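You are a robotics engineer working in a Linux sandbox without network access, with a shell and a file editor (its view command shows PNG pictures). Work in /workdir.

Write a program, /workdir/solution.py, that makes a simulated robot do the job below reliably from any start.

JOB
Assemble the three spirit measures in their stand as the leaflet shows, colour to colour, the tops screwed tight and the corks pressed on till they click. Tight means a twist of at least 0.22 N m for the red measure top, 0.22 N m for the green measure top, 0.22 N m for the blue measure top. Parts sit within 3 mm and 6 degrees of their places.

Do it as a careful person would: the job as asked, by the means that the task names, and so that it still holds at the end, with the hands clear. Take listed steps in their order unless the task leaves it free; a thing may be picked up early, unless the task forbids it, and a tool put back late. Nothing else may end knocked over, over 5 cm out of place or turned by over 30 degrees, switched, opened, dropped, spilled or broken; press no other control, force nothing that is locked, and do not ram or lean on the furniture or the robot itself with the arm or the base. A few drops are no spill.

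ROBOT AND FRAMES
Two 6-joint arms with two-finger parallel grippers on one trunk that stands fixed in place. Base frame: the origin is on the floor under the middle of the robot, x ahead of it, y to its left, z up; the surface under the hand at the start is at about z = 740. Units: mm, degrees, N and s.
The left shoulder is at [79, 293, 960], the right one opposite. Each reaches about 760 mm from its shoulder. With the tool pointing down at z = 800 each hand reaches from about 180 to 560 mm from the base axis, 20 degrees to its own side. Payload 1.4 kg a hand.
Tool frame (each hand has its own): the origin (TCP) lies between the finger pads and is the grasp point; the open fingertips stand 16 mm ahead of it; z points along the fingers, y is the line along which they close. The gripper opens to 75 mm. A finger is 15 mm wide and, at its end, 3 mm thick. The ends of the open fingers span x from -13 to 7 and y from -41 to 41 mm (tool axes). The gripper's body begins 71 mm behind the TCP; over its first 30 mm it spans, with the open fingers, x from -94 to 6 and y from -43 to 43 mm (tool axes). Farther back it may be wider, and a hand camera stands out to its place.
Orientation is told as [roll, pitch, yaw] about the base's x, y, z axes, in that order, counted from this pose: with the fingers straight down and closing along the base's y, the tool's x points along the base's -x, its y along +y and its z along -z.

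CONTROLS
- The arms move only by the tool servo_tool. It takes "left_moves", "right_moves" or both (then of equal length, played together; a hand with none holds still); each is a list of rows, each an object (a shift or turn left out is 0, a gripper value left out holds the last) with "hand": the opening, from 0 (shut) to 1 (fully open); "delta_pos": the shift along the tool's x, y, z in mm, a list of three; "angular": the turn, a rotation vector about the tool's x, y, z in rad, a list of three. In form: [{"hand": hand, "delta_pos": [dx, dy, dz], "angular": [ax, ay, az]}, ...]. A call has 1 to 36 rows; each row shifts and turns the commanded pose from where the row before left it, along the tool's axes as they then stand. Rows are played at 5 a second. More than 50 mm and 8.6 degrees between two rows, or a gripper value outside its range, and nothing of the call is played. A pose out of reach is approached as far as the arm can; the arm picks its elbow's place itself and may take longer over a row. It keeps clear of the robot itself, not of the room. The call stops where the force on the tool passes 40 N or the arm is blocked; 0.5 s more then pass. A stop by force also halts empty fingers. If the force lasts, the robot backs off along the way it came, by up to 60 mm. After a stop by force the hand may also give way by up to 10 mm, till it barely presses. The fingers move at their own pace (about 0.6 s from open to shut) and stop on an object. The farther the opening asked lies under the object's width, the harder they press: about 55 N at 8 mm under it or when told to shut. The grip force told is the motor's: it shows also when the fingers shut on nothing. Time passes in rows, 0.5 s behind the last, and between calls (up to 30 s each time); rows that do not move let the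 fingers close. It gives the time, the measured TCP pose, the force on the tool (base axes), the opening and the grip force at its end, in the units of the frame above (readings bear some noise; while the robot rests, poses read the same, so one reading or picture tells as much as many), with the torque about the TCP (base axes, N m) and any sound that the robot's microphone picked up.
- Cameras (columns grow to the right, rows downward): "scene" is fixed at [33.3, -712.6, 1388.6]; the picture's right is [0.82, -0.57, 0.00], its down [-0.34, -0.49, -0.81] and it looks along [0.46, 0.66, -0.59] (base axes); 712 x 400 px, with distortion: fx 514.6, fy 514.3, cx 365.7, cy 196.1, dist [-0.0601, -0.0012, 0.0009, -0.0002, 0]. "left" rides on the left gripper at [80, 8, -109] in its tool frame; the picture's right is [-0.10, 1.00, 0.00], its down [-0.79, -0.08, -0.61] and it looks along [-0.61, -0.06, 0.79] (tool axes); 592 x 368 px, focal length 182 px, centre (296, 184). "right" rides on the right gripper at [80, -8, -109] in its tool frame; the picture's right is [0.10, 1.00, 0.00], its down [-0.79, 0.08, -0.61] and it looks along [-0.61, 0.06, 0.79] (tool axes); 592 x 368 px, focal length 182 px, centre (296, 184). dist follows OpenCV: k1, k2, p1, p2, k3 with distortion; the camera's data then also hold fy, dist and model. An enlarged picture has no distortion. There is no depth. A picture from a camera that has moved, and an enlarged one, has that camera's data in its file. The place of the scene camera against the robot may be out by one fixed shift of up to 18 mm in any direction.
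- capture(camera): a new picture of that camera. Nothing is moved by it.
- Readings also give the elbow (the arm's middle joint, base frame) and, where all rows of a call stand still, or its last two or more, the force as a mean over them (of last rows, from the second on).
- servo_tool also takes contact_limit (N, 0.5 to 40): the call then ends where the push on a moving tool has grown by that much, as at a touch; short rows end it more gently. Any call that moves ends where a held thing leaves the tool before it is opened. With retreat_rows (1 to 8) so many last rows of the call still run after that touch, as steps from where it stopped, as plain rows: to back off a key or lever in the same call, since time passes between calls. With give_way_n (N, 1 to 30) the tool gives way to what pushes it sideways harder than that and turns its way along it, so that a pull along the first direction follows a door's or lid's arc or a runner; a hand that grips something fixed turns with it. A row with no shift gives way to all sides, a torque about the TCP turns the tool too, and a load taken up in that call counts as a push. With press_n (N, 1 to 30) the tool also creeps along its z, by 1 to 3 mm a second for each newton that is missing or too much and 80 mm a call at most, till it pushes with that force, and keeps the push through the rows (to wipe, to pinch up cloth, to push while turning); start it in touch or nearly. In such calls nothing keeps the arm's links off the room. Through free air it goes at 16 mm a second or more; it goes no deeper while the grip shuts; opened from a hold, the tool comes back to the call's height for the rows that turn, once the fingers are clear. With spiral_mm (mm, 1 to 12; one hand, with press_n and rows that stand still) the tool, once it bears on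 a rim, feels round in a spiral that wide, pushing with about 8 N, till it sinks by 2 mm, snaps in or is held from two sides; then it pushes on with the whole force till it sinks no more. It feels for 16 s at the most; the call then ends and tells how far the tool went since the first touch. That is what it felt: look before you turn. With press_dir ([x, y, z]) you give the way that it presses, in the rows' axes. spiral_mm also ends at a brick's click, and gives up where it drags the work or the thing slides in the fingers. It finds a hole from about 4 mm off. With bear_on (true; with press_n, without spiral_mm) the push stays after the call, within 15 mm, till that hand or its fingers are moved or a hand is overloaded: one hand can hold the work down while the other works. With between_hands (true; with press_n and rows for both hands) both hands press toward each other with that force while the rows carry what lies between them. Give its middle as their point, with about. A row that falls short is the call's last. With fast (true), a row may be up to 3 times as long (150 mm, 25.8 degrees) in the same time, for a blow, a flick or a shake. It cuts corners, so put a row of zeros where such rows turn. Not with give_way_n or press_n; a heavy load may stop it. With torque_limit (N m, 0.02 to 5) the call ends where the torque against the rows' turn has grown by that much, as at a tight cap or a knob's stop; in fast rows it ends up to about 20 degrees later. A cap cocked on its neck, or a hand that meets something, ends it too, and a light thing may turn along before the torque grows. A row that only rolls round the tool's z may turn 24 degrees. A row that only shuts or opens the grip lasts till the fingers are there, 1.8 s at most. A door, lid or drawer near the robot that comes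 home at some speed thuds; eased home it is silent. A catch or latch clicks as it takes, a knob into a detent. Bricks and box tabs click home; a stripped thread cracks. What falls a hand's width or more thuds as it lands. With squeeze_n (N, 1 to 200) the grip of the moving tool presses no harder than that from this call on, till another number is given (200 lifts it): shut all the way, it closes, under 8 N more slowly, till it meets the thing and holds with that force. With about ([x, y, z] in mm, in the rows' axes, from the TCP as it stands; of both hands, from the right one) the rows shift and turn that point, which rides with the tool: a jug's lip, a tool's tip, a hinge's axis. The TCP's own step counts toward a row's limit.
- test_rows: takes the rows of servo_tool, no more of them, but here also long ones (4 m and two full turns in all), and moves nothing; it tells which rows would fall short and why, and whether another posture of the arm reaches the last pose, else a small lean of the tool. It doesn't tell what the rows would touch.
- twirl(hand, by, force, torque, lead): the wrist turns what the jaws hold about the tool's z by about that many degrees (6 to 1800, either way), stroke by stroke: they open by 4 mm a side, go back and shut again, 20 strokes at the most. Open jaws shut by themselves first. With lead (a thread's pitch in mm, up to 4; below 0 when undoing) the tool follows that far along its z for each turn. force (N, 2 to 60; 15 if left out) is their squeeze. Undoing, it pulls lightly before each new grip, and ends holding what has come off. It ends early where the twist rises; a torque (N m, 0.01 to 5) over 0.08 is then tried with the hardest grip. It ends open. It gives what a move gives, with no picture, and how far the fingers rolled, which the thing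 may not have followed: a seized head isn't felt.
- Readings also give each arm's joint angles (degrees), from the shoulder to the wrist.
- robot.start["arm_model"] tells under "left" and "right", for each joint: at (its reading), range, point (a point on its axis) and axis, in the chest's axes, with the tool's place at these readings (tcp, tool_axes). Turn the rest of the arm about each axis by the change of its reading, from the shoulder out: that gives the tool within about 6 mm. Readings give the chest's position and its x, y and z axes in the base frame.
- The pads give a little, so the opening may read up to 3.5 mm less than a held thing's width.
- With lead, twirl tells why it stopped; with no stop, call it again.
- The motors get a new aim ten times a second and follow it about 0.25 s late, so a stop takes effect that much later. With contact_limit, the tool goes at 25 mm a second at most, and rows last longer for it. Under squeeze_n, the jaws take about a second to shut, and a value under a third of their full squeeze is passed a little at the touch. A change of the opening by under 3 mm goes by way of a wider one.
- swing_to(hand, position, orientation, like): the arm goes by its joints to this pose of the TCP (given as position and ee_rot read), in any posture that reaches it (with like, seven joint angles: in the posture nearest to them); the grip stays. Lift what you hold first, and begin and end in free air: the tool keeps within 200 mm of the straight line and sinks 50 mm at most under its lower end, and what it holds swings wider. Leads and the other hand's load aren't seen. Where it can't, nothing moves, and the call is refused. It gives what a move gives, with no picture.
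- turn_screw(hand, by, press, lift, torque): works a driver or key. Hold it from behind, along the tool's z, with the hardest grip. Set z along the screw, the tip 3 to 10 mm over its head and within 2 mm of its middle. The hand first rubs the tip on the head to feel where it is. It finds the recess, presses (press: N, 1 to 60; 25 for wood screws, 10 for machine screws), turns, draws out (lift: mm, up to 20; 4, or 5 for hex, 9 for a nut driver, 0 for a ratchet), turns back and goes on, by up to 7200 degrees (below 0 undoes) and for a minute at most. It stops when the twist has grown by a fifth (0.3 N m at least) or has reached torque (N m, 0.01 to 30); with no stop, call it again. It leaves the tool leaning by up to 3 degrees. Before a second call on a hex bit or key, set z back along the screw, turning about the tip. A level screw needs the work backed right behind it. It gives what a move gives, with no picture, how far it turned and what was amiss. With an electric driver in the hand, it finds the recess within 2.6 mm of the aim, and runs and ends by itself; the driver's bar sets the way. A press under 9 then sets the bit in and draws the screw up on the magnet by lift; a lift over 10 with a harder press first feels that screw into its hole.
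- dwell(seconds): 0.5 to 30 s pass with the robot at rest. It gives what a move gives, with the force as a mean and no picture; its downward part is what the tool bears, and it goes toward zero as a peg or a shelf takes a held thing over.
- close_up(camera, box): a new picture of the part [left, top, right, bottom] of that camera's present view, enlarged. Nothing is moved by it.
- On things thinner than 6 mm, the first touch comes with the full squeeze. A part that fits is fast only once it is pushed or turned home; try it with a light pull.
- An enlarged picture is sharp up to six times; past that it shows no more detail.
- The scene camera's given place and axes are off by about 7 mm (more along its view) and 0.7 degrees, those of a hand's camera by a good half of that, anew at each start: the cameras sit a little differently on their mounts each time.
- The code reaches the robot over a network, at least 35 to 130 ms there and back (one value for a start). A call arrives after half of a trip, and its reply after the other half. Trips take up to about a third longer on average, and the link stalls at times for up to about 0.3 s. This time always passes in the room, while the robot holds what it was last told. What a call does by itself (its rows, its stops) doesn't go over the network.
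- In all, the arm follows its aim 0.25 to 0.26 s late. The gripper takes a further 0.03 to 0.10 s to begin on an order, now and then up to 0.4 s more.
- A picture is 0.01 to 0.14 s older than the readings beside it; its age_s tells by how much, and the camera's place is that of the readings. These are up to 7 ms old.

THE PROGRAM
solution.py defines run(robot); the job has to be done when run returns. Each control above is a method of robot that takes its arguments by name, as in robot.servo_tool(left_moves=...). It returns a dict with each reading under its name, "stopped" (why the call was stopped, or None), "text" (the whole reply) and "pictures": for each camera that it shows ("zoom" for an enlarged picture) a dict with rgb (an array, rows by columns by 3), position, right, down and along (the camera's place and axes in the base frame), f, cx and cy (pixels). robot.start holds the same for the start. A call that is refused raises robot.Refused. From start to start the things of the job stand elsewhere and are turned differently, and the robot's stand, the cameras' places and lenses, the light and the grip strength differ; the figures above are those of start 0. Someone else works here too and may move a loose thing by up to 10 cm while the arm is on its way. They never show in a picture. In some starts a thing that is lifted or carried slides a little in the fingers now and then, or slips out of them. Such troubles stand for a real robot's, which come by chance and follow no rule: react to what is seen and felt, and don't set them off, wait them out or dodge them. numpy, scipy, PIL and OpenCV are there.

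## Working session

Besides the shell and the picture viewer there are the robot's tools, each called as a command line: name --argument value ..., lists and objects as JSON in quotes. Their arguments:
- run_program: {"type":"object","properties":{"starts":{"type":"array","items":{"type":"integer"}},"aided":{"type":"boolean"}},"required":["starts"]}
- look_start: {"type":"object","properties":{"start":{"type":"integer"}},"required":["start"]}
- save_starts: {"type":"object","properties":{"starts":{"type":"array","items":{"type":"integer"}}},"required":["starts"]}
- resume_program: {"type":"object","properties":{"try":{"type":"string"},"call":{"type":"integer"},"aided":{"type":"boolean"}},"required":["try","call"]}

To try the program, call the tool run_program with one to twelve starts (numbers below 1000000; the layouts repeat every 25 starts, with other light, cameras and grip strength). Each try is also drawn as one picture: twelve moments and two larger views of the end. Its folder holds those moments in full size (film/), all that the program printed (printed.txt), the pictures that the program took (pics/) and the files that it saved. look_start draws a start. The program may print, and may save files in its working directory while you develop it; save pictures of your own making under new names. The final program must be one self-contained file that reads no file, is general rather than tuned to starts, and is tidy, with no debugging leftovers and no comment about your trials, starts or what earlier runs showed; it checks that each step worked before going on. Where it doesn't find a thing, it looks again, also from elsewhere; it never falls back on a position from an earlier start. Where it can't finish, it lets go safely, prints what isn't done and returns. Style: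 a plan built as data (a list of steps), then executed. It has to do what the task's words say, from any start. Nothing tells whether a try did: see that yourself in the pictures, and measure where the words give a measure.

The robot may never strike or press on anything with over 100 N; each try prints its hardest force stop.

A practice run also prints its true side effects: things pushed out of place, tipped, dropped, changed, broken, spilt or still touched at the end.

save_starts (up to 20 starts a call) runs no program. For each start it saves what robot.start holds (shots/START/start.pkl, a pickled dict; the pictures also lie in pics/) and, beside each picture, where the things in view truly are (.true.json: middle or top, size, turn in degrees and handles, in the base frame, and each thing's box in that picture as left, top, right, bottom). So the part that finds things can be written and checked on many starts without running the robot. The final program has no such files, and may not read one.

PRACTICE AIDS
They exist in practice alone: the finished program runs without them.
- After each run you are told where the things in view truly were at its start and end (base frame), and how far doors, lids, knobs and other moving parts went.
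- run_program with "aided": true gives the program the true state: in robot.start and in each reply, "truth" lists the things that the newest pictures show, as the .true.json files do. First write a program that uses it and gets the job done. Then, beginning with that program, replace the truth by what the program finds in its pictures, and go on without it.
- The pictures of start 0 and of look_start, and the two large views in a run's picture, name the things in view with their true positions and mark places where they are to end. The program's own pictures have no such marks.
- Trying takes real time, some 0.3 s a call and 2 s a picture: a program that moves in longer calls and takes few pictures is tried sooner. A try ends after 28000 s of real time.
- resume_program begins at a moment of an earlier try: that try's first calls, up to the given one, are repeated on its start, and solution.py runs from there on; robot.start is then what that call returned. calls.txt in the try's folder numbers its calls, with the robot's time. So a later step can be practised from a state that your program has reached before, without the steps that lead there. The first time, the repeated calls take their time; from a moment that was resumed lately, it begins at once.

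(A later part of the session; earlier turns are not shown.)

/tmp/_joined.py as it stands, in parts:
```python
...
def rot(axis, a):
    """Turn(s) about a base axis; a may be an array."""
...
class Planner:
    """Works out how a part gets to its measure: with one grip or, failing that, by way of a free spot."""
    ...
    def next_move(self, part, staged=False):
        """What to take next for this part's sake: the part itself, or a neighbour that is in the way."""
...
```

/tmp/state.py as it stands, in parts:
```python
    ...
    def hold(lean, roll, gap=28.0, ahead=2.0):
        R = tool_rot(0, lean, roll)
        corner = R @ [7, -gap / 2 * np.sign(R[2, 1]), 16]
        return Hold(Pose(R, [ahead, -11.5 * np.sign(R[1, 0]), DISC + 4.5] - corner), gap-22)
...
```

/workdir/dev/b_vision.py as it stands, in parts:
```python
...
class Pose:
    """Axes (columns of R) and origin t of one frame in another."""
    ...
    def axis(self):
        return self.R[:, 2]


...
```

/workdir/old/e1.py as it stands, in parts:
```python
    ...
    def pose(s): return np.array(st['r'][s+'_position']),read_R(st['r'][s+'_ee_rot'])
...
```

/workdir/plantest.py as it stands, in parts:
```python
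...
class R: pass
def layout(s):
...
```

```bash
cd /workdir; cat > fartest.py <<'E'
from plantest import *
for kind in sys.argv[1].split(','):
    out=[]
    for d in (690,705,720,735,745,755):
        arms,room=layout(3); pl=Planner(arms,room)
        for q in room.parts.values(): q.place='unknown'
        room.leaflet=Pose(t=[720,100,743]); room.stand=Pose(t=[550,60,740])
        p=room.parts[kind,sys.argv[2]]; p.place='table'; p.pose=Pose(rot(2,0.7),[60+d*np.cos(0.25),-300-d*np.sin(0.25),740])
        m=pl.next_move(p)
        out.append(f"{d}: "+(f"{m.action} lean{np.degrees(np.arccos(-m.hold.pose.axis[2])):.0f} roll{np.degrees(np.arcsin(m.hold.pose.R[2,1])):.0f} m{m.merit:.1f}" if m.merit>0 else '-'))
    print(kind,' | '.join(out),flush=True)
E
python3 fartest.py body,spool,glass,top,cork red;python3 fartest.py body,glass blue
```

```text
body 690: stage lean61 roll0 m15.3 | 705: stage lean62 roll0 m15.3 | 720: stage lean67 roll0 m13.3 | 735: stage lean67 roll0 m7.7 | 745: stage lean67 roll0 m2.6 | 755: -
spool 690: stage lean52 roll0 m7.5 | 705: - | 720: - | 735: - | 745: - | 755: -
glass 690: stage lean52 roll0 m8.2 | 705: stage lean57 roll0 m5.4 | 720: stage lean60 roll-21 m6.9 | 735: - | 745: - | 755: -
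top 690: stage lean52 roll0 m7.9 | 705: stage lean57 roll0 m3.7 | 720: drag lean62 roll-26 m5.4 | 735: drag lean64 roll-31 m2.7 | 745: drag lean68 roll-40 m3.2 | 755: drag lean72 roll-49 m2.7
cork 690: stage lean52 roll0 m8.2 | 705: stage lean58 roll-13 m2.7 | 720: stage lean58 roll-13 m2.7 | 735: - | 745: - | 755: -
body 690: stage lean62 roll0 m14.5 | 705: stage lean67 roll0 m14.5 | 720: stage lean67 roll0 m11.0 | 735: stage lean67 roll0 m3.6 | 745: - | 755: -
glass 690: stage lean57 roll0 m14.5 | 705: stage lean62 roll0 m14.0 | 720: stage lean67 roll0 m9.9 | 735: stage lean67 roll0 m7.6 | 745: stage lean67 roll0 m2.6 | 755: -
```

```bash
cd /workdir; ls; wc -l dev/*; cat build.sh; ls runs | tail -5
```

```text
a1.py
a2.py
a3.py
a4.py
a5.py
a6.py
a7.py
b2.py
bench.py
bias.py
build.sh
c9.py
dev
e10.py
e11.py
e12.py
e13.py
e6.py
e7.py
e8.py
e9.py
fartest.py
hb.sh
layouts.pkl
lietest.py
lint.py
old
out.txt
p2.py
pics
plantest.py
rb.sh
reach.py
refit.py
refit2.py
runs
scanstat.py
shots
solution.py
st.py
start0
stress.py
stress2.py
sv.py
sv2.py
test.pkl
   111 dev/a_kin.py
   338 dev/b_vision.py
   186 dev/c_shapes.py
   283 dev/d_arm.py
    37 dev/dbg.py
   146 dev/e_room.py
    66 dev/f_calib.py
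    81 dev/g_survey.py
   303 dev/h_plan.py
   176 dev/i_job.py
   255 dev/j_work.py
   260 dev/k_fit.py
    79 dev/l_main.py
    12 dev/mont.py
    18 dev/plot.py
    64 dev/tools.py
  2415 total
#!/bin/bash
cd /workdir; cat dev/[a-z]_*.py dev/dbg.py "$@" > solution.py; python3 -c "import ast;ast.parse(open('/workdir/solution.py').read())"
030_start36
030_start37
030_start40
030_start42
030_start44
```

```bash
cd /workdir; cat dev/h_plan.py
```

```text
# ---------------------------------------------------------------- choosing grips and places
HEADINGS = np.arange(0.0, 360.0, 7.5)
FITTING_LEANS = (16, 22, 28, 34, 40, 46)
STYLES = ('low', 'high', 'tip', 'girth')
CARRYING = ([(lean, 'low') for lean in (-30, -20, -10, 0, 10, 20, 30, 38, 46)] + [(lean, 'high') for lean in (46, 51, 56, 61)]
            + [(lean, 'tip') for lean in (52, 57, 62, 67)])
RIGHTING = [(lean, style) for lean in (40, 48, 56, 64, 72, 80, 88, 96) for style in ('low', 'high')]
SLANTING = [(lean, 'tip', s * roll) for lean, roll in ((58, 15), (60, 24), (64, 24)) for s in (1, -1)]
ANY_WAY = [(s * lean, 'girth') for lean in range(40, 181, 14) for s in (1, -1)]
SAFE_TILT = {'body': 12, 'spool': 28, 'glass': 16, 'top': 40, 'cork': 28}      # from which a part falls back upright
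HOVER = 14.0
GOOD_MERIT = 5.0


def turned(degrees):
    return Pose(rot(2, np.radians(degrees)))


class Hold:
    """The tool's pose in a part's frame, and the part's width between the fingers."""

    def __init__(self, pose, width):
        self.pose, self.width = pose, width

    def from_heading(self, index):
        return Hold(turned(HEADINGS[index]) * self.pose, self.width)


def hold_on(part, lean, style='low', roll=0.0):
    """A grip across the part, the fingers leaning from its axis.

    The higher styles reach farther; 'tip' uses the very fingertips, and 'girth' the part's widest place.
    """
    h, R = part.height, tool_rot(0, lean, roll)
    level, width = {'body': ((BOSS + 9, 7.7), (h - 24, 7.7), (h - 16, 7.7), (33, 41.8)),
                    'spool': ((7, 15), (10, 15), (12.5, 15), (3, 21)),
                    'glass': ((h - 22, 40), (h - 16, 40), (h - 12, 40), (h / 2, 40)),
                    'top': ((3, 43), (DISC + 3, 16), (DISC + 7, 16), (7, 43)),
                    'cork': ((8.5, 25.5), (14, 24.6), (18.5, 24), (3, 31))}[part.kind][STYLES.index(style)]
    pad = PAD + [0, 0, 4.5 * (style == 'tip')]
    lowest_corner = 0 if style == 'girth' else (16 - pad[2]) * R[2, 2] - 7 * abs(R[2, 0])
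    return Hold(Pose(R, UP * (level - lowest_corner) - R @ pad), width)


def slanting_pinch(lean, roll):
    """A hold on a top's spout with the hand rolled, which reaches farthest; the lower finger is just over the disc."""
    R, gap = tool_rot(0, lean, roll), 28.0
    corner = R @ [7, -gap / 2 * np.sign(R[2, 1]), 16]
    return Hold(Pose(R, [2, -11.5 * np.sign(R[1, 0]), DISC + 4.5] - corner), gap - 22)


def standing(part, hold):
    """How a part held like this is set on the table: upright, or tilted just enough for the hand to stay clear."""
    balls = hand_points('left', hold.width + 16)
    balls = balls[balls[:, 3] > 0]
    back = np.cross(UP, hold.pose.axis)
    for tilt in range(0, SAFE_TILT[part.kind] + 1, 4):
        stance = part.resting(rotvec(np.radians(tilt) * back / max(np.linalg.norm(back), 1e-6)))
        if ((stance * hold.pose)(balls[:, :3])[:, 2] - balls[:, 3]).min() > 8:
            return stance
    return None


def seat(part):
    """Heights of the part's underside in its measure: at home, where it has to find its way in, and clear above."""
    h = GLASS[part.colour]
    tip = h + ROD_OVER
    return {'body': (0, RIM - FLOOR, RIM - FLOOR + HOVER), 'spool': (BOSS, tip, tip + HOVER),
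            'glass': (CUP, BOSS, tip + HOVER), 'top': (CUP + h, tip, tip + 2 * HOVER),
            'cork': (CUP + h + DISC, CUP + h + 34, CUP + h + 34 + HOVER)}[part.kind]


def merit(arm, R, t, lift, balls, obstacles, least_slack=4.0):
    """How well the arm can stand at these tool poses and rise from them; below zero it cannot."""
    q, slack = ik(arm.side, t, R)
    score = 0.6 * np.minimum(np.minimum(slack - least_slack, ik(arm.side, t + UP * lift, R)[1] - 4), 26)
    good = np.flatnonzero(score > 0)
    for height in np.linspace(0, lift, int(lift / 30) + 2):
        clear = obstacles.clearance(balls, R[good], t[good] + UP * height)
        score[good] = np.minimum(score[good], np.minimum(clear - 4, 10 + 0.3 * np.minimum(clear - 14, 18)))
        good = good[score[good] > 0]
    sight = PAD + np.outer([0.2, 0.35, 0.5, 0.65, 0.8], arm.mount.t - PAD)
    in_view = obstacles.distance(np.einsum('nij,kj->nki', R[good], sight) + t[good, None]).min(1)
    score[good] *= np.clip(0.6 + in_view / 50, 0.45, 1) * (1 - (q[good, 4] ** 2 + 0.5 * q[good, 5] ** 2) / 12)
    return score


def grip_merits(arm, pose, holds, lift, obstacles, least_slack=4.0):
    """The merit of each hold (rows) from each heading (columns) on a part at this pose."""
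    turns = pose.R @ rot(2, np.radians(HEADINGS))
    return np.array([merit(arm, turns @ hold.pose.R, turns @ hold.pose.t + pose.t, lift,
                           hand_points(arm.side, hold.width + 22), obstacles, least_slack) for hold in holds])


def best_pair(taking, putting, turns):
    """The grip that serves best at both ends if the part is turned by so many headings: merit, row, column, turn."""
    both = np.array([[taking, np.roll(putting, -turn, 1)] for turn in turns])
    scores = np.where(both.min(1) > 0, 0.7 * both.min(1) + 0.3 * both.mean(1), -1)
    k, row, column = np.unravel_index(np.argmax(scores), scores.shape)
    return scores[k, row, column], row, column, turns[k]


class Move:
    """What to do with a part ('pick', 'stage' or 'drag'), with which arm and hold, and where on the table it is to end."""

    def __init__(self, merit, action=None, part=None, arm=None, hold=None, target=None):
        self.merit, self.action, self.part, self.arm, self.hold, self.target = merit, action, part, arm, hold, target


class Planner:
    """Works out how a part gets to its measure: with one grip or, failing that, by way of a free spot."""

    def __init__(self, arms, room):
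        self.arms, self.room = arms, room

    def home(self, part):
        return self.room.pocket(part.colour) * Pose(t=UP * seat(part)[0])

    def beneath(self, part, pose):
        """The part, and the measure that it is in or on at this pose."""
        own = [other for colour in COLOURS if np.linalg.norm((self.room.pocket(colour).t - pose.t)[:2]) < 12
               for other in self.room.measure(colour) if other.place == 'stand']
        return [part] + own

    def rise(self, part, pose):
        """How far the hand must rise from its grip to be clear above the part, and the part above its measure."""
        over_part = pose(part.block())[:, 2].max() - pose(hold_on(part, 0).pose(PAD))[2] + 22
        pocket = self.room.pocket(part.colour).t
        over_measure = pocket[2] + seat(part)[2] - pose.t[2] if np.linalg.norm((pocket - pose.t)[:2]) < 40 else 0
        return max(over_part, over_measure, 40.0)

    def merits(self, arm, part, pose, holds, without=(), finished=False):
        """The merits of holds on a part; one that is seen at about the table's height is taken to rest on it."""
        above = part.lowest(pose) - TABLE
        pose = pose.nudged(-UP * above * (above < 4))
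        obstacles = self.room.obstacles([*self.beneath(part, pose), *without], finished)
        merits = grip_merits(arm, pose, holds, self.rise(part, pose), obstacles)
        for tried in part.failed:
            if np.linalg.norm((tried.t - pose(holds[0].pose.t))[:2]) < 40:
                R = np.array([pose.R @ rot(2, np.radians(HEADINGS)) @ hold.pose.R for hold in holds])
                apart = np.degrees(np.arccos(np.clip(((R * tried.R).sum((2, 3)) - 1) / 2, -1, 1)))
                merits *= np.clip(0.4 + apart / 50, 0.4, 1)
        return merits

    def taking(self, part, pose, ways, **options):
        """For each arm: the arm, those of these holds with which the part can be stood down again, and their merits."""
        holds = [hold for hold in (hold_on(part, *way) for way in ways) if standing(part, hold)]
        return [(arm, holds, self.merits(arm, part, pose, holds, **options)) for arm in self.arms.values()]

    def fitting_merits(self, arm, part, holds):
        """The merits at the part's seat; the camera sees best from the stand's front, and not too flatly."""
        home = self.home(part)
        backs = np.array([home.R @ rot(2, np.radians(HEADINGS)) @ hold.pose.R[:, 0] for hold in holds])
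        facing = -unit(backs[..., :2]) @ self.room.stand.R[:2, 0]
        leans = np.degrees(np.arccos([-hold.pose.axis[2] for hold in holds]))[:, None]
        return self.merits(arm, part, home, holds) * np.clip(0.45 + 0.75 * facing, 0.3, 1) * np.minimum(1.34 - 0.012 * leans, 1)

    def fitting_turns(self, part):
        return range(0, len(HEADINGS), len(HEADINGS) // 2 if part.kind == 'body' else 1)

    def fitting_pose(self, arm):
        """The best pose of the tool with the part that it holds at home; None if there is none."""
        part, hold = arm.held, Hold(arm.grasp.inv(), arm.width)
        merits = self.fitting_merits(arm, part, [hold])[0]
        best = max(self.fitting_turns(part), key=lambda turn: merits[turn])
        good = merits[best] > 0 and -hold.pose.axis[2] > np.cos(np.radians(58))
        return self.home(part) * turned(HEADINGS[best]) * hold.pose if good else None

    def direct(self, part):
        holds, best = [hold_on(part, lean) for lean in FITTING_LEANS], Move(-1)
        for arm in self.arms.values():
            score, row, column, _ = best_pair(self.merits(arm, part, part.pose, holds), self.fitting_merits(arm, part, holds),
                                              self.fitting_turns(part))
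            if score > best.merit:
                best = Move(score, 'pick', part, arm, holds[row].from_heading(column))
        return best

    def free_spots(self, part, arms, count=6):
        """Places on the table, well clear of all else, that lie handy for these arms."""
        spots = np.array([(x, y, TABLE) for x in range(280, 500, 20) for y in range(-460, 461, 20)], float)
        free = self.room.obstacles([part]).distance(spots + 2 * UP) - part.radius
        costs = sum(np.abs(np.linalg.norm((spots - shoulder(arm.side))[:, :2], axis=1) - 400) for arm in arms) / len(arms)
        costs = costs - 3 * np.minimum(free, 80) + 1e3 * (free < 30)
        chosen = []
        for i in np.argsort(costs):
            if costs[i] < 500 and len(chosen) < count and all(np.linalg.norm(spots[i] - spot) > 50 for spot in chosen):
                chosen.append(spots[i])
        return chosen

    def staged(self, part, options):
        """The best move to a free spot from which the part can go to its measure; options: (arm, holds, merits)."""
        holds, best = [hold_on(part, lean) for lean in FITTING_LEANS], Move(-1)
        fitting = {arm: self.fitting_merits(arm, part, holds) for arm in self.arms.values()}
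        fitter = max(fitting, key=lambda arm: np.sort(fitting[arm], None)[-12:].sum())
        for arm, carrying, taking in options:
            rows = np.flatnonzero(taking.max(1) > max(best.merit, 0))
            carrying, taking = [carrying[row] for row in rows], taking[rows]
            stances = [standing(part, hold) for hold in carrying]
            for spot in self.free_spots(part, [arm, fitter]) if carrying and all(stances) else ():
                put_holds = [Hold(stance * hold.pose, hold.width) for stance, hold in zip(stances, carrying)]
                putting = self.merits(arm, part, Pose(t=spot), put_holds)
                retaking = self.merits(fitter, part, Pose(t=spot), holds)
                for turn in range(len(HEADINGS)):
                    first, row, column, _ = best_pair(taking, putting, [turn])
                    if first > best.merit:
                        second = best_pair(np.roll(retaking, -turn, 1), fitting[fitter], self.fitting_turns(part))[0]
                        score = min(first, second) * (0.9 + 0.1 * max(first, second) / 16)
                        if score > best.merit:
                            heading = turned(HEADINGS[column])
                            target = Pose(t=spot) * turned(HEADINGS[turn]) * heading * stances[row] * heading.inv()
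                            best = Move(score, 'stage', part, arm, carrying[row].from_heading(column), target)
        return best

    def laid_down(self, arm):
        """The best move that lays the held part on its side so that it can be stood up with the next grip."""
        part, best = arm.held, Move(-1)
        tilt, turn = np.radians(FALLEN[part.kind][0])
        for spot, heading in itertools.product(self.free_spots(part, [arm], 3), range(0, 360, 30)):
            options = [part.resting(tool_rot(heading, lean) @ arm.grasp.R).nudged(spot) for lean in range(-30, 51, 10)]
            for pose in sorted(options, key=lambda pose: abs(np.arccos(pose.axis[2]) - tilt))[:4]:
                put = self.merits(arm, part, pose, [Hold(arm.grasp.inv(), arm.width)])[0, 0]
                if put > max(best.merit, 0) and abs(np.arccos(pose.axis[2]) - tilt) < 0.75:
                    R = rot(2, np.arctan2(pose.axis[1], pose.axis[0])) @ rot(1, tilt) @ rot(2, turn)
                    again = max(merits.max() for _, _, merits in self.taking(part, part.resting(R).nudged(spot), RIGHTING))
                    best = max(best, Move(min(put, again), 'stage', part, arm, None, pose), key=lambda move: move.merit)
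                    break
        return best

    def putting_down(self, arm):
        """The pose in which the held part is best left on the table."""
        part, hold = arm.held, Hold(arm.grasp.inv(), arm.width)
        move = self.staged(part, [(arm, [hold], 20.0 * (HEADINGS == 0)[None])])
        move = move if move.merit > 0 else self.laid_down(arm)
        if move.merit <= 0:
            raise Stuck(f'there is no place to set the {part} down')
        return move.target

    def taking_merit(self, part, **options):
        ways = CARRYING if part.pose.axis[2] > 0.9 else RIGHTING
        return max(merits.max() for _, _, merits in self.taking(part, part.pose, ways, **options))

    def dragged(self, top):
        """The best move that slides a far top nearer; the less the hand is rolled, the better it holds."""
        arm = min(self.arms.values(), key=lambda arm: np.linalg.norm(shoulder(arm.side) - top.pose.t))
        inward, others = unit((shoulder(arm.side) - top.pose.t) * [1, 1, 0]), self.room.obstacles([top])
        way = max([d for d in (20, 35, 50) if others.distance(top.pose.t + d * inward + 2 * UP) > top.radius + 8], default=0)
        target, best = top.pose.nudged(way * inward), Move(-1)
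        for roll in (30, 35, 40, 44, 48, 52) if way else ():
            holds = [slanting_pinch(lean, s * roll) for lean in range(56, 74, 2) for s in (1, -1)]
            merits = np.minimum(self.merits(arm, top, top.pose, holds), self.merits(arm, top, target, holds))
            row, column = np.unravel_index(np.argmax(merits), merits.shape)
            if merits[row, column] > best.merit and best.merit < 0.8:
                best = Move(merits[row, column], 'drag', top, arm, holds[row].from_heading(column), target)
        return best

    def to_free_spot(self, part):
        """The best way to a free spot. A far part is dragged or taken slantwise; a fallen one is stood up or turned."""
        if part.pose.axis[2] > 0.9:
            best = self.staged(part, self.taking(part, part.pose, CARRYING))
            far = min(np.linalg.norm((part.pose.t - shoulder(side))[:2]) for side in self.arms) > 690
            if far and best.merit < 2:
                other = self.dragged(part) if part.kind == 'top' else self.staged(part, self.taking(part, part.pose, SLANTING))
                return other if other.merit > best.merit else best
            return best
        best, holds = self.staged(part, self.taking(part, part.pose, RIGHTING)), [hold_on(part, *way) for way in ANY_WAY]
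        for arm in self.arms.values() if best.merit < 2.5 else ():
            merits = 0.4 * self.merits(arm, part, part.pose, holds)
            row, column = np.unravel_index(np.argmax(merits), merits.shape)
            if merits[row, column] > best.merit * (1 + 9 * part.staged):
                best = Move(merits[row, column], 'stage', part, arm, holds[row].from_heading(column))
        return best

    def next_move(self, part, staged=False):
        """What to take next for this part's sake: the part itself, or a neighbour that is in the way."""
        best = Move(-1) if staged or part.pose.axis[2] < 0.9 else self.direct(part)
        if best.merit < (0.5 if part.staged else GOOD_MERIT):
            move = self.to_free_spot(part)
            best = move if move.merit > best.merit + 2 * (best.merit > 0.5) else best
        others = [other for other in self.room.placed([part]) if other.place == 'table'] if best.merit < 1 else []
        for other in sorted(others, key=lambda other: np.linalg.norm(other.pose.t - part.pose.t))[:5]:
            if self.taking_merit(part, without=[other]) > max(best.merit, 0) + 1.5:
                move = self.to_free_spot(other)
                if move.merit > 0:
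                    return move
        return best

    def screwing(self, top):
        """The arm, hold and two headings for the longest easy stroke on a top."""
        holds, best = [hold_on(top, lean) for lean in (22, 26, 30, 35, 40, 45, 50)], (0,)
        obstacles = self.room.obstacles(self.beneath(top, top.pose))
        for arm in self.arms.values():
            merits = grip_merits(arm, Pose(t=top.pose.t), holds, 40, obstacles, 22)
            merits *= np.array([1, 1, 1, 0.94, 0.86, 0.76, 0.64])[:, None]
            for steps in (5, 7, 9, 11):
                least = np.min([np.roll(merits, -k, 1) for k in range(steps + 1)], 0)
                row, column = np.unravel_index(np.argmax(least), least.shape)
                if least[row, column] * steps > best[0]:
                    best = least[row, column] * steps, arm, holds[row], HEADINGS[column] + 7.5 * steps, HEADINGS[column]
        if not best[0]:
            raise Stuck(f'there is no room to turn the {top}')
        return best[1:]
```

```bash
cd /workdir; cat dev/i_job.py
```

```text
# ---------------------------------------------------------------- looking and moving about
class Crew:
    """Both arms in the room: how they get about, and what they find out by looking."""

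    def __init__(self, robot):
        self.robot, self.room = robot, Room()
        self.arms = {side: Arm(robot, side) for side in SIGN}
        self.active = None

    def nearer(self, point):
        return self.arms['left' if point[1] > 0 else 'right']

    def other(self, arm):
        return self.arms['left' if arm.side == 'right' else 'right']

    def go(self, arm, goal, gap=None):
        """Takes the arm to a pose through free air, the other arm having made way; opens the fingers to gap."""
        if self.active not in (None, arm):
            idle, self.active = self.active, None
            self.go(idle, parking(idle.side))
        self.active = arm
        if gap:
            arm.grip(gap)
        path = route(arm, goal, self.room.obstacles())
        if path is None:
            raise Stuck('there is no free way for the arm')
        stopped = arm.follow(path)
        if stopped:
            raise Stuck(f'the arm was stopped ({stopped})')
        arm.swing(arm.joints(goal))

    def shift(self, arm, goal, speed, **options):
        """Moves the tool in a straight line."""
        if goal is None or not arm.reaches(goal.R, goal.t, -1):
            raise Stuck('the place is out of reach')
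        stopped = arm.move(goal, speed, **options)
        if stopped:
            raise Stuck(f'the arm was stopped ({stopped})')

    def look(self, arm, points, without=(), margin=3.0):
        view = arm.look(points, margin)
        view.screens += self.room.screens(without)
        if arm.held and arm.held not in without and arm.held.kind != 'glass':
            view.screens.append((arm.held.shape, arm.tool() * arm.grasp))
        return view

    def watch(self, arm, points, distances, shun=(), leans=(2, 14, 27, 40)):
        """Brings the hand's camera to where it shows the points, away from the places to shun."""
        poses = vantages(arm, points.mean(0), self.room.obstacles(), distances, leans, above=(15, 25, 35))
        hand, best, least = hand_shape(arm.gap)[1], None, np.inf
        for pose in [arm.tool()] + poses:
            view = View(np.zeros((368, 592, 3), np.uint8), pose * arm.mount, 181.5, 296, 184, [(hand, pose)])
            unseen = 1 - np.mean(view.inside(view.project(points), 12) & ~view.hidden(points))
            sight, q = points.mean(0) - view.pose.t, arm.joints(pose)
            cost = 12 * unseen + 0.25 * np.abs(q - arm.q).max() + 3 * max(np.linalg.norm(sight) / max(distances) - 1, 0)
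            cost += 4 * max(unit(sight)[2] + 0.72, 0) + 3 * max(0.8 - unit(sight) @ view.pose.axis, 0)
            cost += sum(2 * max(1 - np.linalg.norm(view.pose.t - eye) / 160, 0) for eye in shun)
            if cost < least:
                best, least = pose, cost
        if np.linalg.norm(best.t - arm.tool().t) > 1 or self.active is not arm:
            self.go(arm, best)

    def calibrate(self):
        """Finds the stand, and measures against it how each arm and its camera are really set."""
        calibration = Calibration(self.arms)
        for arm in self.arms.values():
            arm.swing(arm.joints(parking(arm.side)))
        for arm in self.arms.values():
            stand, eyes = calibration.stand, []
            while len(eyes) < 6 and not stand:
                middle = np.array([545.0, 0.0, TABLE])
                self.watch(arm, middle + block(60, 190, 0, 1), (360, 420), eyes)
                eyes.append(arm.camera().t)
                stand, self.room.labels = find_labels(arm.look(middle + block(90, 300, 0, 1)), TABLE) or (None, None)
            if not stand:
                raise Stuck('the stand was not found')
            poses = vantages(arm, stand.t, self.room.obstacles(), (240, 290, 340, 400), (2, 14, 27, 40, 50))
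            angles, visited, good = np.array([arm.joints(pose) for pose in poses]), [], 0
            while len(visited) < 12 and (good < 6 or arm.side not in calibration.seen_mounts):
                apart = [np.linalg.norm(angles - angles[i], axis=1) for i in visited]
                visited.append(int(np.argmax(np.min(apart, 0) if visited else [pose.t[2] for pose in poses])))
                self.go(arm, poses[visited[-1]])
                if arm.side not in calibration.seen_mounts:
                    calibration.add_fingers(arm)
                view, fit = see_stand(arm, calibration.stand or stand, 8 if good else 22)
                P('  stand sup %.2f' % fit.support, fit.pose.t - (calibration.stand or stand).t) #D
                if fit.support > 0.55:
                    calibration.add(arm, view, fit)
                    good += 1
            if good < 3:
                raise Stuck('the stand was not seen clearly')
        self.room.stand = calibration.stand
        P('cal', calibration.x[:4], calibration.x[4:16], calibration.x[16:], arm.reply['clock']) #D
        LOG.append(('cal', [(a, b, c.R, c.t, d) for a, b, c, d in calibration.sightings], calibration.seen_mounts, calibration.x)) #D

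    def find_leaflet(self):
        for arm in (self.active, self.other(self.active)):
            points = np.array([760.0, self.room.stand.t[1], TABLE]) + block(60, 240, 0, 250)
            self.watch(arm, points, (430, 500, 560), leans=(40, 52, 64))
            self.room.leaflet = find_leaflet(self.look(arm, points + block(30, 90, 0, 0)))
            P('leaflet', self.room.leaflet and (self.room.leaflet.t, rotlog(self.room.leaflet.R))) #D
            if self.room.leaflet:
                return

    def vacant(self, pose, part):
        """Whether a part could lie here, given the other things."""
        middle = pose(UP * part.height / 2)
        return all(np.linalg.norm((other.pose(UP * other.height / 2) - middle)[:2]) > (20 if other.place == 'table' else 29)
                   for other in self.room.placed([part]))

    def look_closer(self, arm, part, pose, fallen):
        """Fits a part in an enlarged picture. Gives the fit and how much support it has to spare; below 0 it is none."""
        close = self.look(arm, pose(part.block()), [part], 5)
        if part.kind == 'body' and pose.axis[2] > 0.9:
            pose = turn_foot(close, part, pose)
        fit = locate(close, part.shape, pose, FALLEN_ANYHOW if fallen else ON_TABLE, 6)
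        P('  scan', part, fit.pose.t, 'sup %.2f' % fit.support, fit.count, seen_colour(close, part.shape, fit.pose), fit.pose.axis) #D
        if fallen: LOG.append(('see', part.kind, part.colour, 'scan', pack(close), fit.pose.R, fit.pose.t, pose.R, pose.t, arm.gap, arm.tool().R, arm.tool().t, arm.side, arm.bent(), fit.support, arm.reply['clock'])) #D
        genuine = fit.count > 50 and seen_colour(close, part.shape, fit.pose) == part.shape.colour
        return fit, fit.support - LEAST_SUPPORT[part.kind] if genuine else -1

    def scan(self, arm, area, wanted, fallen):
        """Looks for the wanted parts in an area of the table; a doubtful or fallen one is looked at from a second side."""
        middle, half = area.mean(0), (area[1] - area[0]) / 2
        view = self.look(arm, np.r_[middle, TABLE] + block(*half + 20, 0, 60), wanted)
        cells, found, doubtful = busy_cells(view, area), [], []
        if fallen: LOG.append(('area', [(p.kind, p.colour) for p in wanted], pack(view), area, arm.gap, arm.tool().R, arm.tool().t, arm.reply['clock'])) #D

        def missing(like, pose):
            alike = (part for part in wanted if part is like or part.kind == like.kind == 'spool')
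            return next((part for part in alike if part.place == 'unknown' and self.vacant(pose, part)), None)

        for part in {part.shape.colour and part or part.kind: part for part in wanted}.values():
            where = cells if part.kind in ('spool', 'glass') else coloured_cells(view, cells, part.colour)
            for fit in sightings(view, part, where, part.stances() if fallen else [Pose()]):
                if fit.support > (0.45 if part.kind == 'spool' else 0.28):
                    found.append((fit.support * fit.count ** 0.4, part, fit.pose))
        for _, like, pose in sorted(found, key=lambda find: -find[0]):
            part = missing(like, pose)
            if part and seen_colour(view, part.shape, pose) in (part.shape.colour, None):
                fit, spare = self.look_closer(arm, part, pose, fallen)
                if spare > BEYOND_DOUBT and fit.pose.axis[2] > 0.9:
                    part.found_at(fit.pose)
                elif spare > 0:
                    doubtful.append((spare, like, fit.pose))
        for _, like, pose in sorted(doubtful, key=lambda find: -find[0])[:4]:
            part = missing(like, pose)
            if part:
                self.watch(arm, pose(part.block()), (220, 270), [view.pose.t])
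                fit, spare = self.look_closer(arm, part, pose, fallen)
                P('   again %.2f' % spare, fit.pose.t - pose.t) #D
                if spare > 0.4 * BEYOND_DOUBT and np.linalg.norm(fit.pose.t - pose.t) < 9:
                    part.found_at(fit.pose)

    def search(self, parts, area=WORK_AREA, rounds=3, fallen=False):
        """Looks over an area for parts whose place is unknown, from other sides with each round."""
        eyes = {}
        for turn in range(rounds):
            for k, piece in enumerate(tiles(area)):
                wanted = [part for part in parts if part.place == 'unknown']
                if not wanted:
                    return
                middle = np.r_[piece.mean(0), TABLE]
                arm = self.nearer(middle)
                arm = self.other(arm) if turn == 1 and abs(middle[1]) < 150 else arm
                self.watch(arm, middle + block(*(piece[1] - piece[0]) / 2, 0, 40), (330, 400, 470), eyes.get(k, ()))
                eyes.setdefault(k, []).append(arm.camera().t)
                self.scan(arm, piece, wanted, fallen)

    def survey(self):
        self.calibrate()
        self.find_leaflet()
        self.search(list(self.room.parts.values()))
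        self.room.surveyed = True
```

```bash
cd /workdir; cat dev/j_work.py
```

```text
# ---------------------------------------------------------------- taking parts up and setting them down
SQUEEZE = {'body': 45.0, 'spool': 35.0, 'glass': 25.0, 'top': 35.0, 'cork': 30.0}
SEEN = 0.33      # the least support of a fit close by


def angle_between(a, b):
    return np.degrees(np.arccos(np.clip(a @ b, -1, 1)))


class Handler(Crew):
    """Finds, takes, carries and sets down single parts."""

    def __init__(self, robot):
        super().__init__(robot)
        self.planner = Planner(self.arms, self.room)

    def see(self, arm, part, expected, spread, reach, spans=((0, np.inf),)):
        """Fits a part near its expected pose, with one enlarged picture for each stretch of it."""
        views = [self.look(arm, expected(part.block(*span)), [part], 4 + 0.6 * reach) for span in spans]
        fit = locate(views[0], part.shape, expected, spread, reach)
        if part.kind == 'body' and part.place != 'stand' and fit.support > 0.25:
            other = turn_foot(views[0], part, fit.pose)
            if angle_between(other.R[:, 0], fit.pose.R[:, 0]) > 4:
                fit = best_fit([fit, refine(views[:1], part.shape, other, other, spread)])
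        if len(views) > 1:
            fit = refine(views, part.shape, fit.pose, expected, spread, (4, 2, 1.5, 1.5))
        P('   see', part, 'sup %.2f' % fit.support, fit.count, fit.pose.t - expected.t, np.degrees(rotlog(fit.pose.R @ expected.R.T))) #D
        LOG.append(('see', part.kind, part.colour, part.place, pack(views[0]), fit.pose.R, fit.pose.t, expected.R, expected.t, arm.gap, arm.tool().R, arm.tool().t, arm.side, arm.bent(), fit.support, arm.reply['clock'])) #D
        return fit

    def lose(self, part, why):
        """Forgets where a part is, but for the place where it was last."""
        for arm in self.arms.values():
            if arm.held is part:
                arm.held, part.pose = None, arm.tool() * arm.grasp
        part.place = 'unknown'
        raise Stuck(f'the {part} {why}')

    def see_held(self, arm):
        """Checks that the part is still in the fingers, and measures how it sits there. Gives its pose."""
        part, tool = arm.held, arm.tool()
        if arm.gap < 2.5:
            self.lose(part, 'has slipped out of the fingers')
        expected, spans = tool * arm.grasp, [(0, BOSS + 5 if part.kind == 'body' else np.inf)]
        fit = self.see(arm, part, expected, (3, 3, 3, 2, 2, 3), 5, spans)
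        if fit.support < 0.45:
            view = self.look(arm, expected(part.block(*spans[0])), [part], 30)
            swung = [expected.nudged(turn=tool.R[:, 1] * np.radians(k), about=tool(PAD)) for k in range(-42, 43, 6)]
            rough = locate(view, part.shape, expected, (12, 12, 12, 4, 4, 4), 20, swung)
            fit = best_fit([fit, self.see(arm, part, rough.pose, (4, 4, 4, 4, 4, 4), 5, spans)])
        if fit.support < (SEEN if part.kind == 'glass' else 0.4):
            raise Stuck(f'the {part} is not seen in the fingers')
        moved = (tool * arm.grasp).inv() * fit.pose #D
        if np.linalg.norm(moved.t) > 2.5 or angle_between(moved.axis, UP) > 3: P('  SLID', part, moved.t, np.degrees(rotlog(moved.R)), arm.reply['clock']) #D
        arm.grasp = tool.inv() * fit.pose
        return fit.pose

    def look_at_seat(self, part):
        """A part that was lost over its measure may have dropped into its place; a cork would still have to be pressed."""
        home, eyes = self.planner.home(part), []
        arm = self.nearer(home.t)
        while len(eyes) < 2 and part.place == 'unknown':
            self.watch(arm, home(part.block(0, 50)), (190, 230), eyes, (14, 27, 40))
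            eyes.append(arm.camera().t)
            fit, spare = self.look_closer(arm, part, home, True)
            if spare > 0 and np.linalg.norm((fit.pose.t - home.t)[:2]) < 8:
                part.pose, part.place = fit.pose, 'table' if part.kind == 'cork' else 'stand'

    def look_again(self, part):
        """Forgets a part and its neighbours and looks for them anew: any of them may have been moved or mistaken."""
        near = [other for other in self.room.placed()
                if other.place == 'table' and np.linalg.norm(other.pose.t - part.pose.t) < 90]
        for other in near:
            other.place = 'unknown'
        self.search(near, part.pose.t[:2] + [[-112], [112]], 2, True)

    def find(self, part):
        """Looks for a part, standing or fallen, round the place where it was last; then on the whole table."""
        if part.pose and np.linalg.norm((part.pose.t - self.planner.home(part).t)[:2]) < 25:
            self.look_at_seat(part)
        for reach in (112, 225) if part.pose else ():
            self.search([part], part.pose.t[:2] + [[-reach], [reach]], 2 if reach < 200 else 1, True)
        self.search([part], WORK_AREA, 2, True)
        if part.place == 'unknown':
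            raise Stuck(f'the {part} was not found')

    def reach_for(self, move):
        """Brings the fingers to their hold on a part, looking at it on the way down."""
        arm, part = move.arm, move.part
        P('PICK', part, arm.side, 'merit %.1f' % move.merit, part.pose.t, 'lean %.0f' % np.degrees(np.arccos(-move.hold.pose.axis[2])), move.action, arm.reply['clock']) #D
        goal = part.pose * move.hold.pose
        tilts = 0.7 if part.pose.axis[2] > 0.999 else 4
        part.failed.append(goal)
        self.go(arm, goal.nudged(UP * self.planner.rise(part, part.pose)), move.hold.width + 22)
        for looks in range(8):
            fit = self.see(arm, part, part.pose, (6, 6, 3, tilts, tilts, 5), 5 if looks else 12)
            if fit.support < (SEEN if looks else LEAST_SUPPORT[part.kind]):
                self.lose(part, 'is not seen where it was')
            turn = np.degrees(np.linalg.norm(rotlog(fit.pose.R @ part.pose.R.T)))
            pad = move.hold.pose(PAD)
            goal, part.pose = goal.nudged(fit.pose(pad) - part.pose(pad)), fit.pose
            if turn > 10:
                raise Stuck(f'the {part} has been turned')
            way = goal.t - arm.tool().t
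            P('  off', way) #D
            arm.goal = goal #D
            if way[2] < -18 or (way[2] < -6 and np.linalg.norm(way[:2]) > 4.5):
                self.shift(arm, goal.nudged(UP * 10), 70)
            elif np.linalg.norm(way) > 7:
                self.shift(arm, goal, 50)
            else:
                if np.linalg.norm(way) > 1.8:
                    arm.settle(goal, slack=(1.0, 0.8, 1.0, 2.0), tries=4)
                if max(np.linalg.norm(way) - 1.5, np.linalg.norm(goal.t - arm.tool().t)) < 1.8 + 0.2 * looks:
                    return
        raise Stuck(f'the fingers could not be brought to the {part}')

    def drag(self, move):
        """Slides a part over the table in a light pinch, which a slight downward push keeps from riding up."""
        arm, part = move.arm, move.part
        way = move.target.t - part.pose.t
        self.reach_for(move)
        arm.dip(10, arm.tool().t)
        arm.follow([arm.links], free=False, push=3.5)
        arm.hand = 0.0
        arm.play([arm.aim] * 8, squeeze_n=6)
        P('  pinched', arm.gap) #D
        if arm.gap > 10 and not arm.follow(arm.line(arm.tool().nudged(way), 25), free=False, push=3.5):
            part.pose = part.pose.nudged(way)
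        arm.grip(32)
        arm.wait(2)
        self.withdraw(arm, part)
        fit = self.see(arm, part, part.pose, ON_TABLE, 15)
        if fit.support < LEAST_SUPPORT[part.kind]:
            self.lose(part, 'has not come along')
        part.pose = fit.pose

    def pick(self, move):
        arm, part = move.arm, move.part
        self.reach_for(move)
        arm.grip(0, squeeze_n=SQUEEZE[part.kind])
        arm.wait(4)
        P('  gripped', arm.gap, arm.reply[arm.side + '_grasp_force'], arm.goal.t - arm.tool().t) #D
        if not arm.grips(move.hold.width):
            arm.grip(move.hold.width + 22)
            raise Stuck(f'the fingers missed the {part}')
        grasp = arm.tool().inv() * part.pose
        middle = grasp(UP * move.hold.pose(PAD)[2])
        square = np.cross([0, 1, 0], grasp.axis) * np.arcsin(grasp.axis[1]) / np.hypot(grasp.axis[0], grasp.axis[2])
        arm.grasp = grasp.nudged([0, -middle[1], 0], square, middle)
        arm.held, arm.width, arm.troubles, part.place = part, move.hold.width, 0, 'hand'
        part.failed.pop()
        lift = self.planner.rise(part, part.pose)
        self.shift(arm, arm.tool().nudged(UP * (lift if lift > 80 else 30)), 60)
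        self.see_held(arm)

    def tool_for(self, arm, place, like):
        """The tool's pose that has the held part at this place, a round part turned to keep the tool like the given one."""
        turn = (place.inv() * like * arm.grasp).R
        angle = np.arctan2(turn[1, 0] - turn[0, 1], turn[0, 0] + turn[1, 1])
        angle = np.round(angle / np.pi) * np.pi if arm.held.kind == 'body' else angle
        return place * Pose(rot(2, angle)) * arm.grasp.inv()

    def let_go(self, arm, place):
        part = arm.held
        part.pose = arm.tool() * arm.grasp
        arm.grip(arm.gap + 16)
        arm.wait(2)
        arm.held, part.place = None, place

    def withdraw(self, arm, part):
        """Lifts the hand straight up, clear of a part."""
        self.shift(arm, raised(arm, arm.tool(), arm.tool().t[2] + self.planner.rise(part, part.pose) - 10), 70)

    def set_down(self, arm):
        """Leaves the held part on a free spot of the table."""
        part, target = arm.held, self.planner.putting_down(arm)
        P('SET DOWN', part, target.t, target.axis, arm.reply['clock']) #D
        goal = target * arm.grasp.inv()
        self.go(arm, goal.nudged(UP * HOVER))
        if angle_between(self.see_held(arm).axis, target.axis) > 7:
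            raise Stuck(f'the {part} has swung in the fingers')
        goal = goal.nudged(UP * (TABLE - part.lowest(goal * arm.grasp)))
        self.shift(arm, goal.nudged(UP * 4), 30)
        arm.settle(goal.nudged(UP * 3), target.t, (3.0, 1.5, 1.0, 6.0), 3)
        now = arm.tool() * arm.grasp
        arm.dip(part.lowest(now) - TABLE + 5, now.t)
        P('  down', (arm.tool() * arm.grasp).t - target.t) #D
        self.let_go(arm, 'table')
        if target.axis[2] > 0.7:
            lowest = part.pose(-unit(part.pose.R[2] * [1, 1, 0] + 1e-9) * min(part.radius, 21))
            part.pose = part.pose.nudged(turn=rotlog(upright(part.pose).R @ part.pose.R.T), about=lowest)
        fit = self.see(arm, part, part.pose, (4, 4, 3, 0.7, 0.7, 5) if target.axis[2] > 0.7 else FALLEN_ANYHOW, 8)
        part.pose, part.staged = fit.pose, True
        self.withdraw(arm, part)
        if fit.support < LEAST_SUPPORT[part.kind]:
            self.lose(part, 'is not seen where it was set down')

    def lay_aside(self, arm):
        """The last resort for a held part: unseen, it is lowered onto a free spot as upright as may be, and let go."""
        part, obstacles, goals = arm.held, self.room.obstacles(), []
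        for spot, lean in itertools.product(self.planner.free_spots(part, [arm]), range(-30, 61, 10)):
            R = tool_rot(bearing(arm.side, spot), lean)
            goal = part.resting(R @ arm.grasp.R).nudged(spot + UP) * arm.grasp.inv()
            if merit(arm, *stacked([goal]), 60, hand_points(arm.side, arm.gap + 16), obstacles)[0] > 0:
                goals.append(goal)
        if not goals:
            raise Stuck(f'there is no place to let go of the {part}')
        goal = max(goals, key=lambda goal: round((goal * arm.grasp).axis[2], 3))
        self.go(arm, goal.nudged(UP * 30))
        self.shift(arm, goal, 30, free=False)
        self.let_go(arm, 'unknown')
        self.withdraw(arm, part)

    def free_hands(self):
        for arm in self.arms.values():
            if arm.held and arm.troubles < 4:
                self.set_down(arm)
            elif arm.held:
                self.lay_aside(arm)

    def stage(self, move):
        self.pick(move)
        self.set_down(move.arm)

    def advance(self, part, **options):
        """Makes the next move for a part's sake."""
        move = self.planner.next_move(part, **options)
        if move.merit <= 0:
            self.look_again(part)
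            raise Stuck(f'the {part} cannot be reached')
        getattr(self, move.action)(move)

    def make_room(self):
        """Fetches the parts that the growing measures would shut in."""
        self.free_hands()
        parts = list(self.room.parts.values())
        for i, part in enumerate(parts):
            if part.place == 'unknown':
                self.find(part)
            later = self.planner.taking_merit(part, finished=True, without=parts[:i])
            if later < 3 and self.planner.taking_merit(part, without=parts[:i]) > later + 1:
                self.advance(part, staged=True)

    def fetch(self, part):
        """Gets a part into a hand, held so that it can go into its measure. Gives that arm."""
        for _ in range(7):
            arm = self.active
            if arm.held is part and arm.troubles < 2 and self.planner.fitting_pose(arm):
                return arm
            self.free_hands()
            self.advance(part)
        raise Stuck(f'no good grip on the {part} was found')
```

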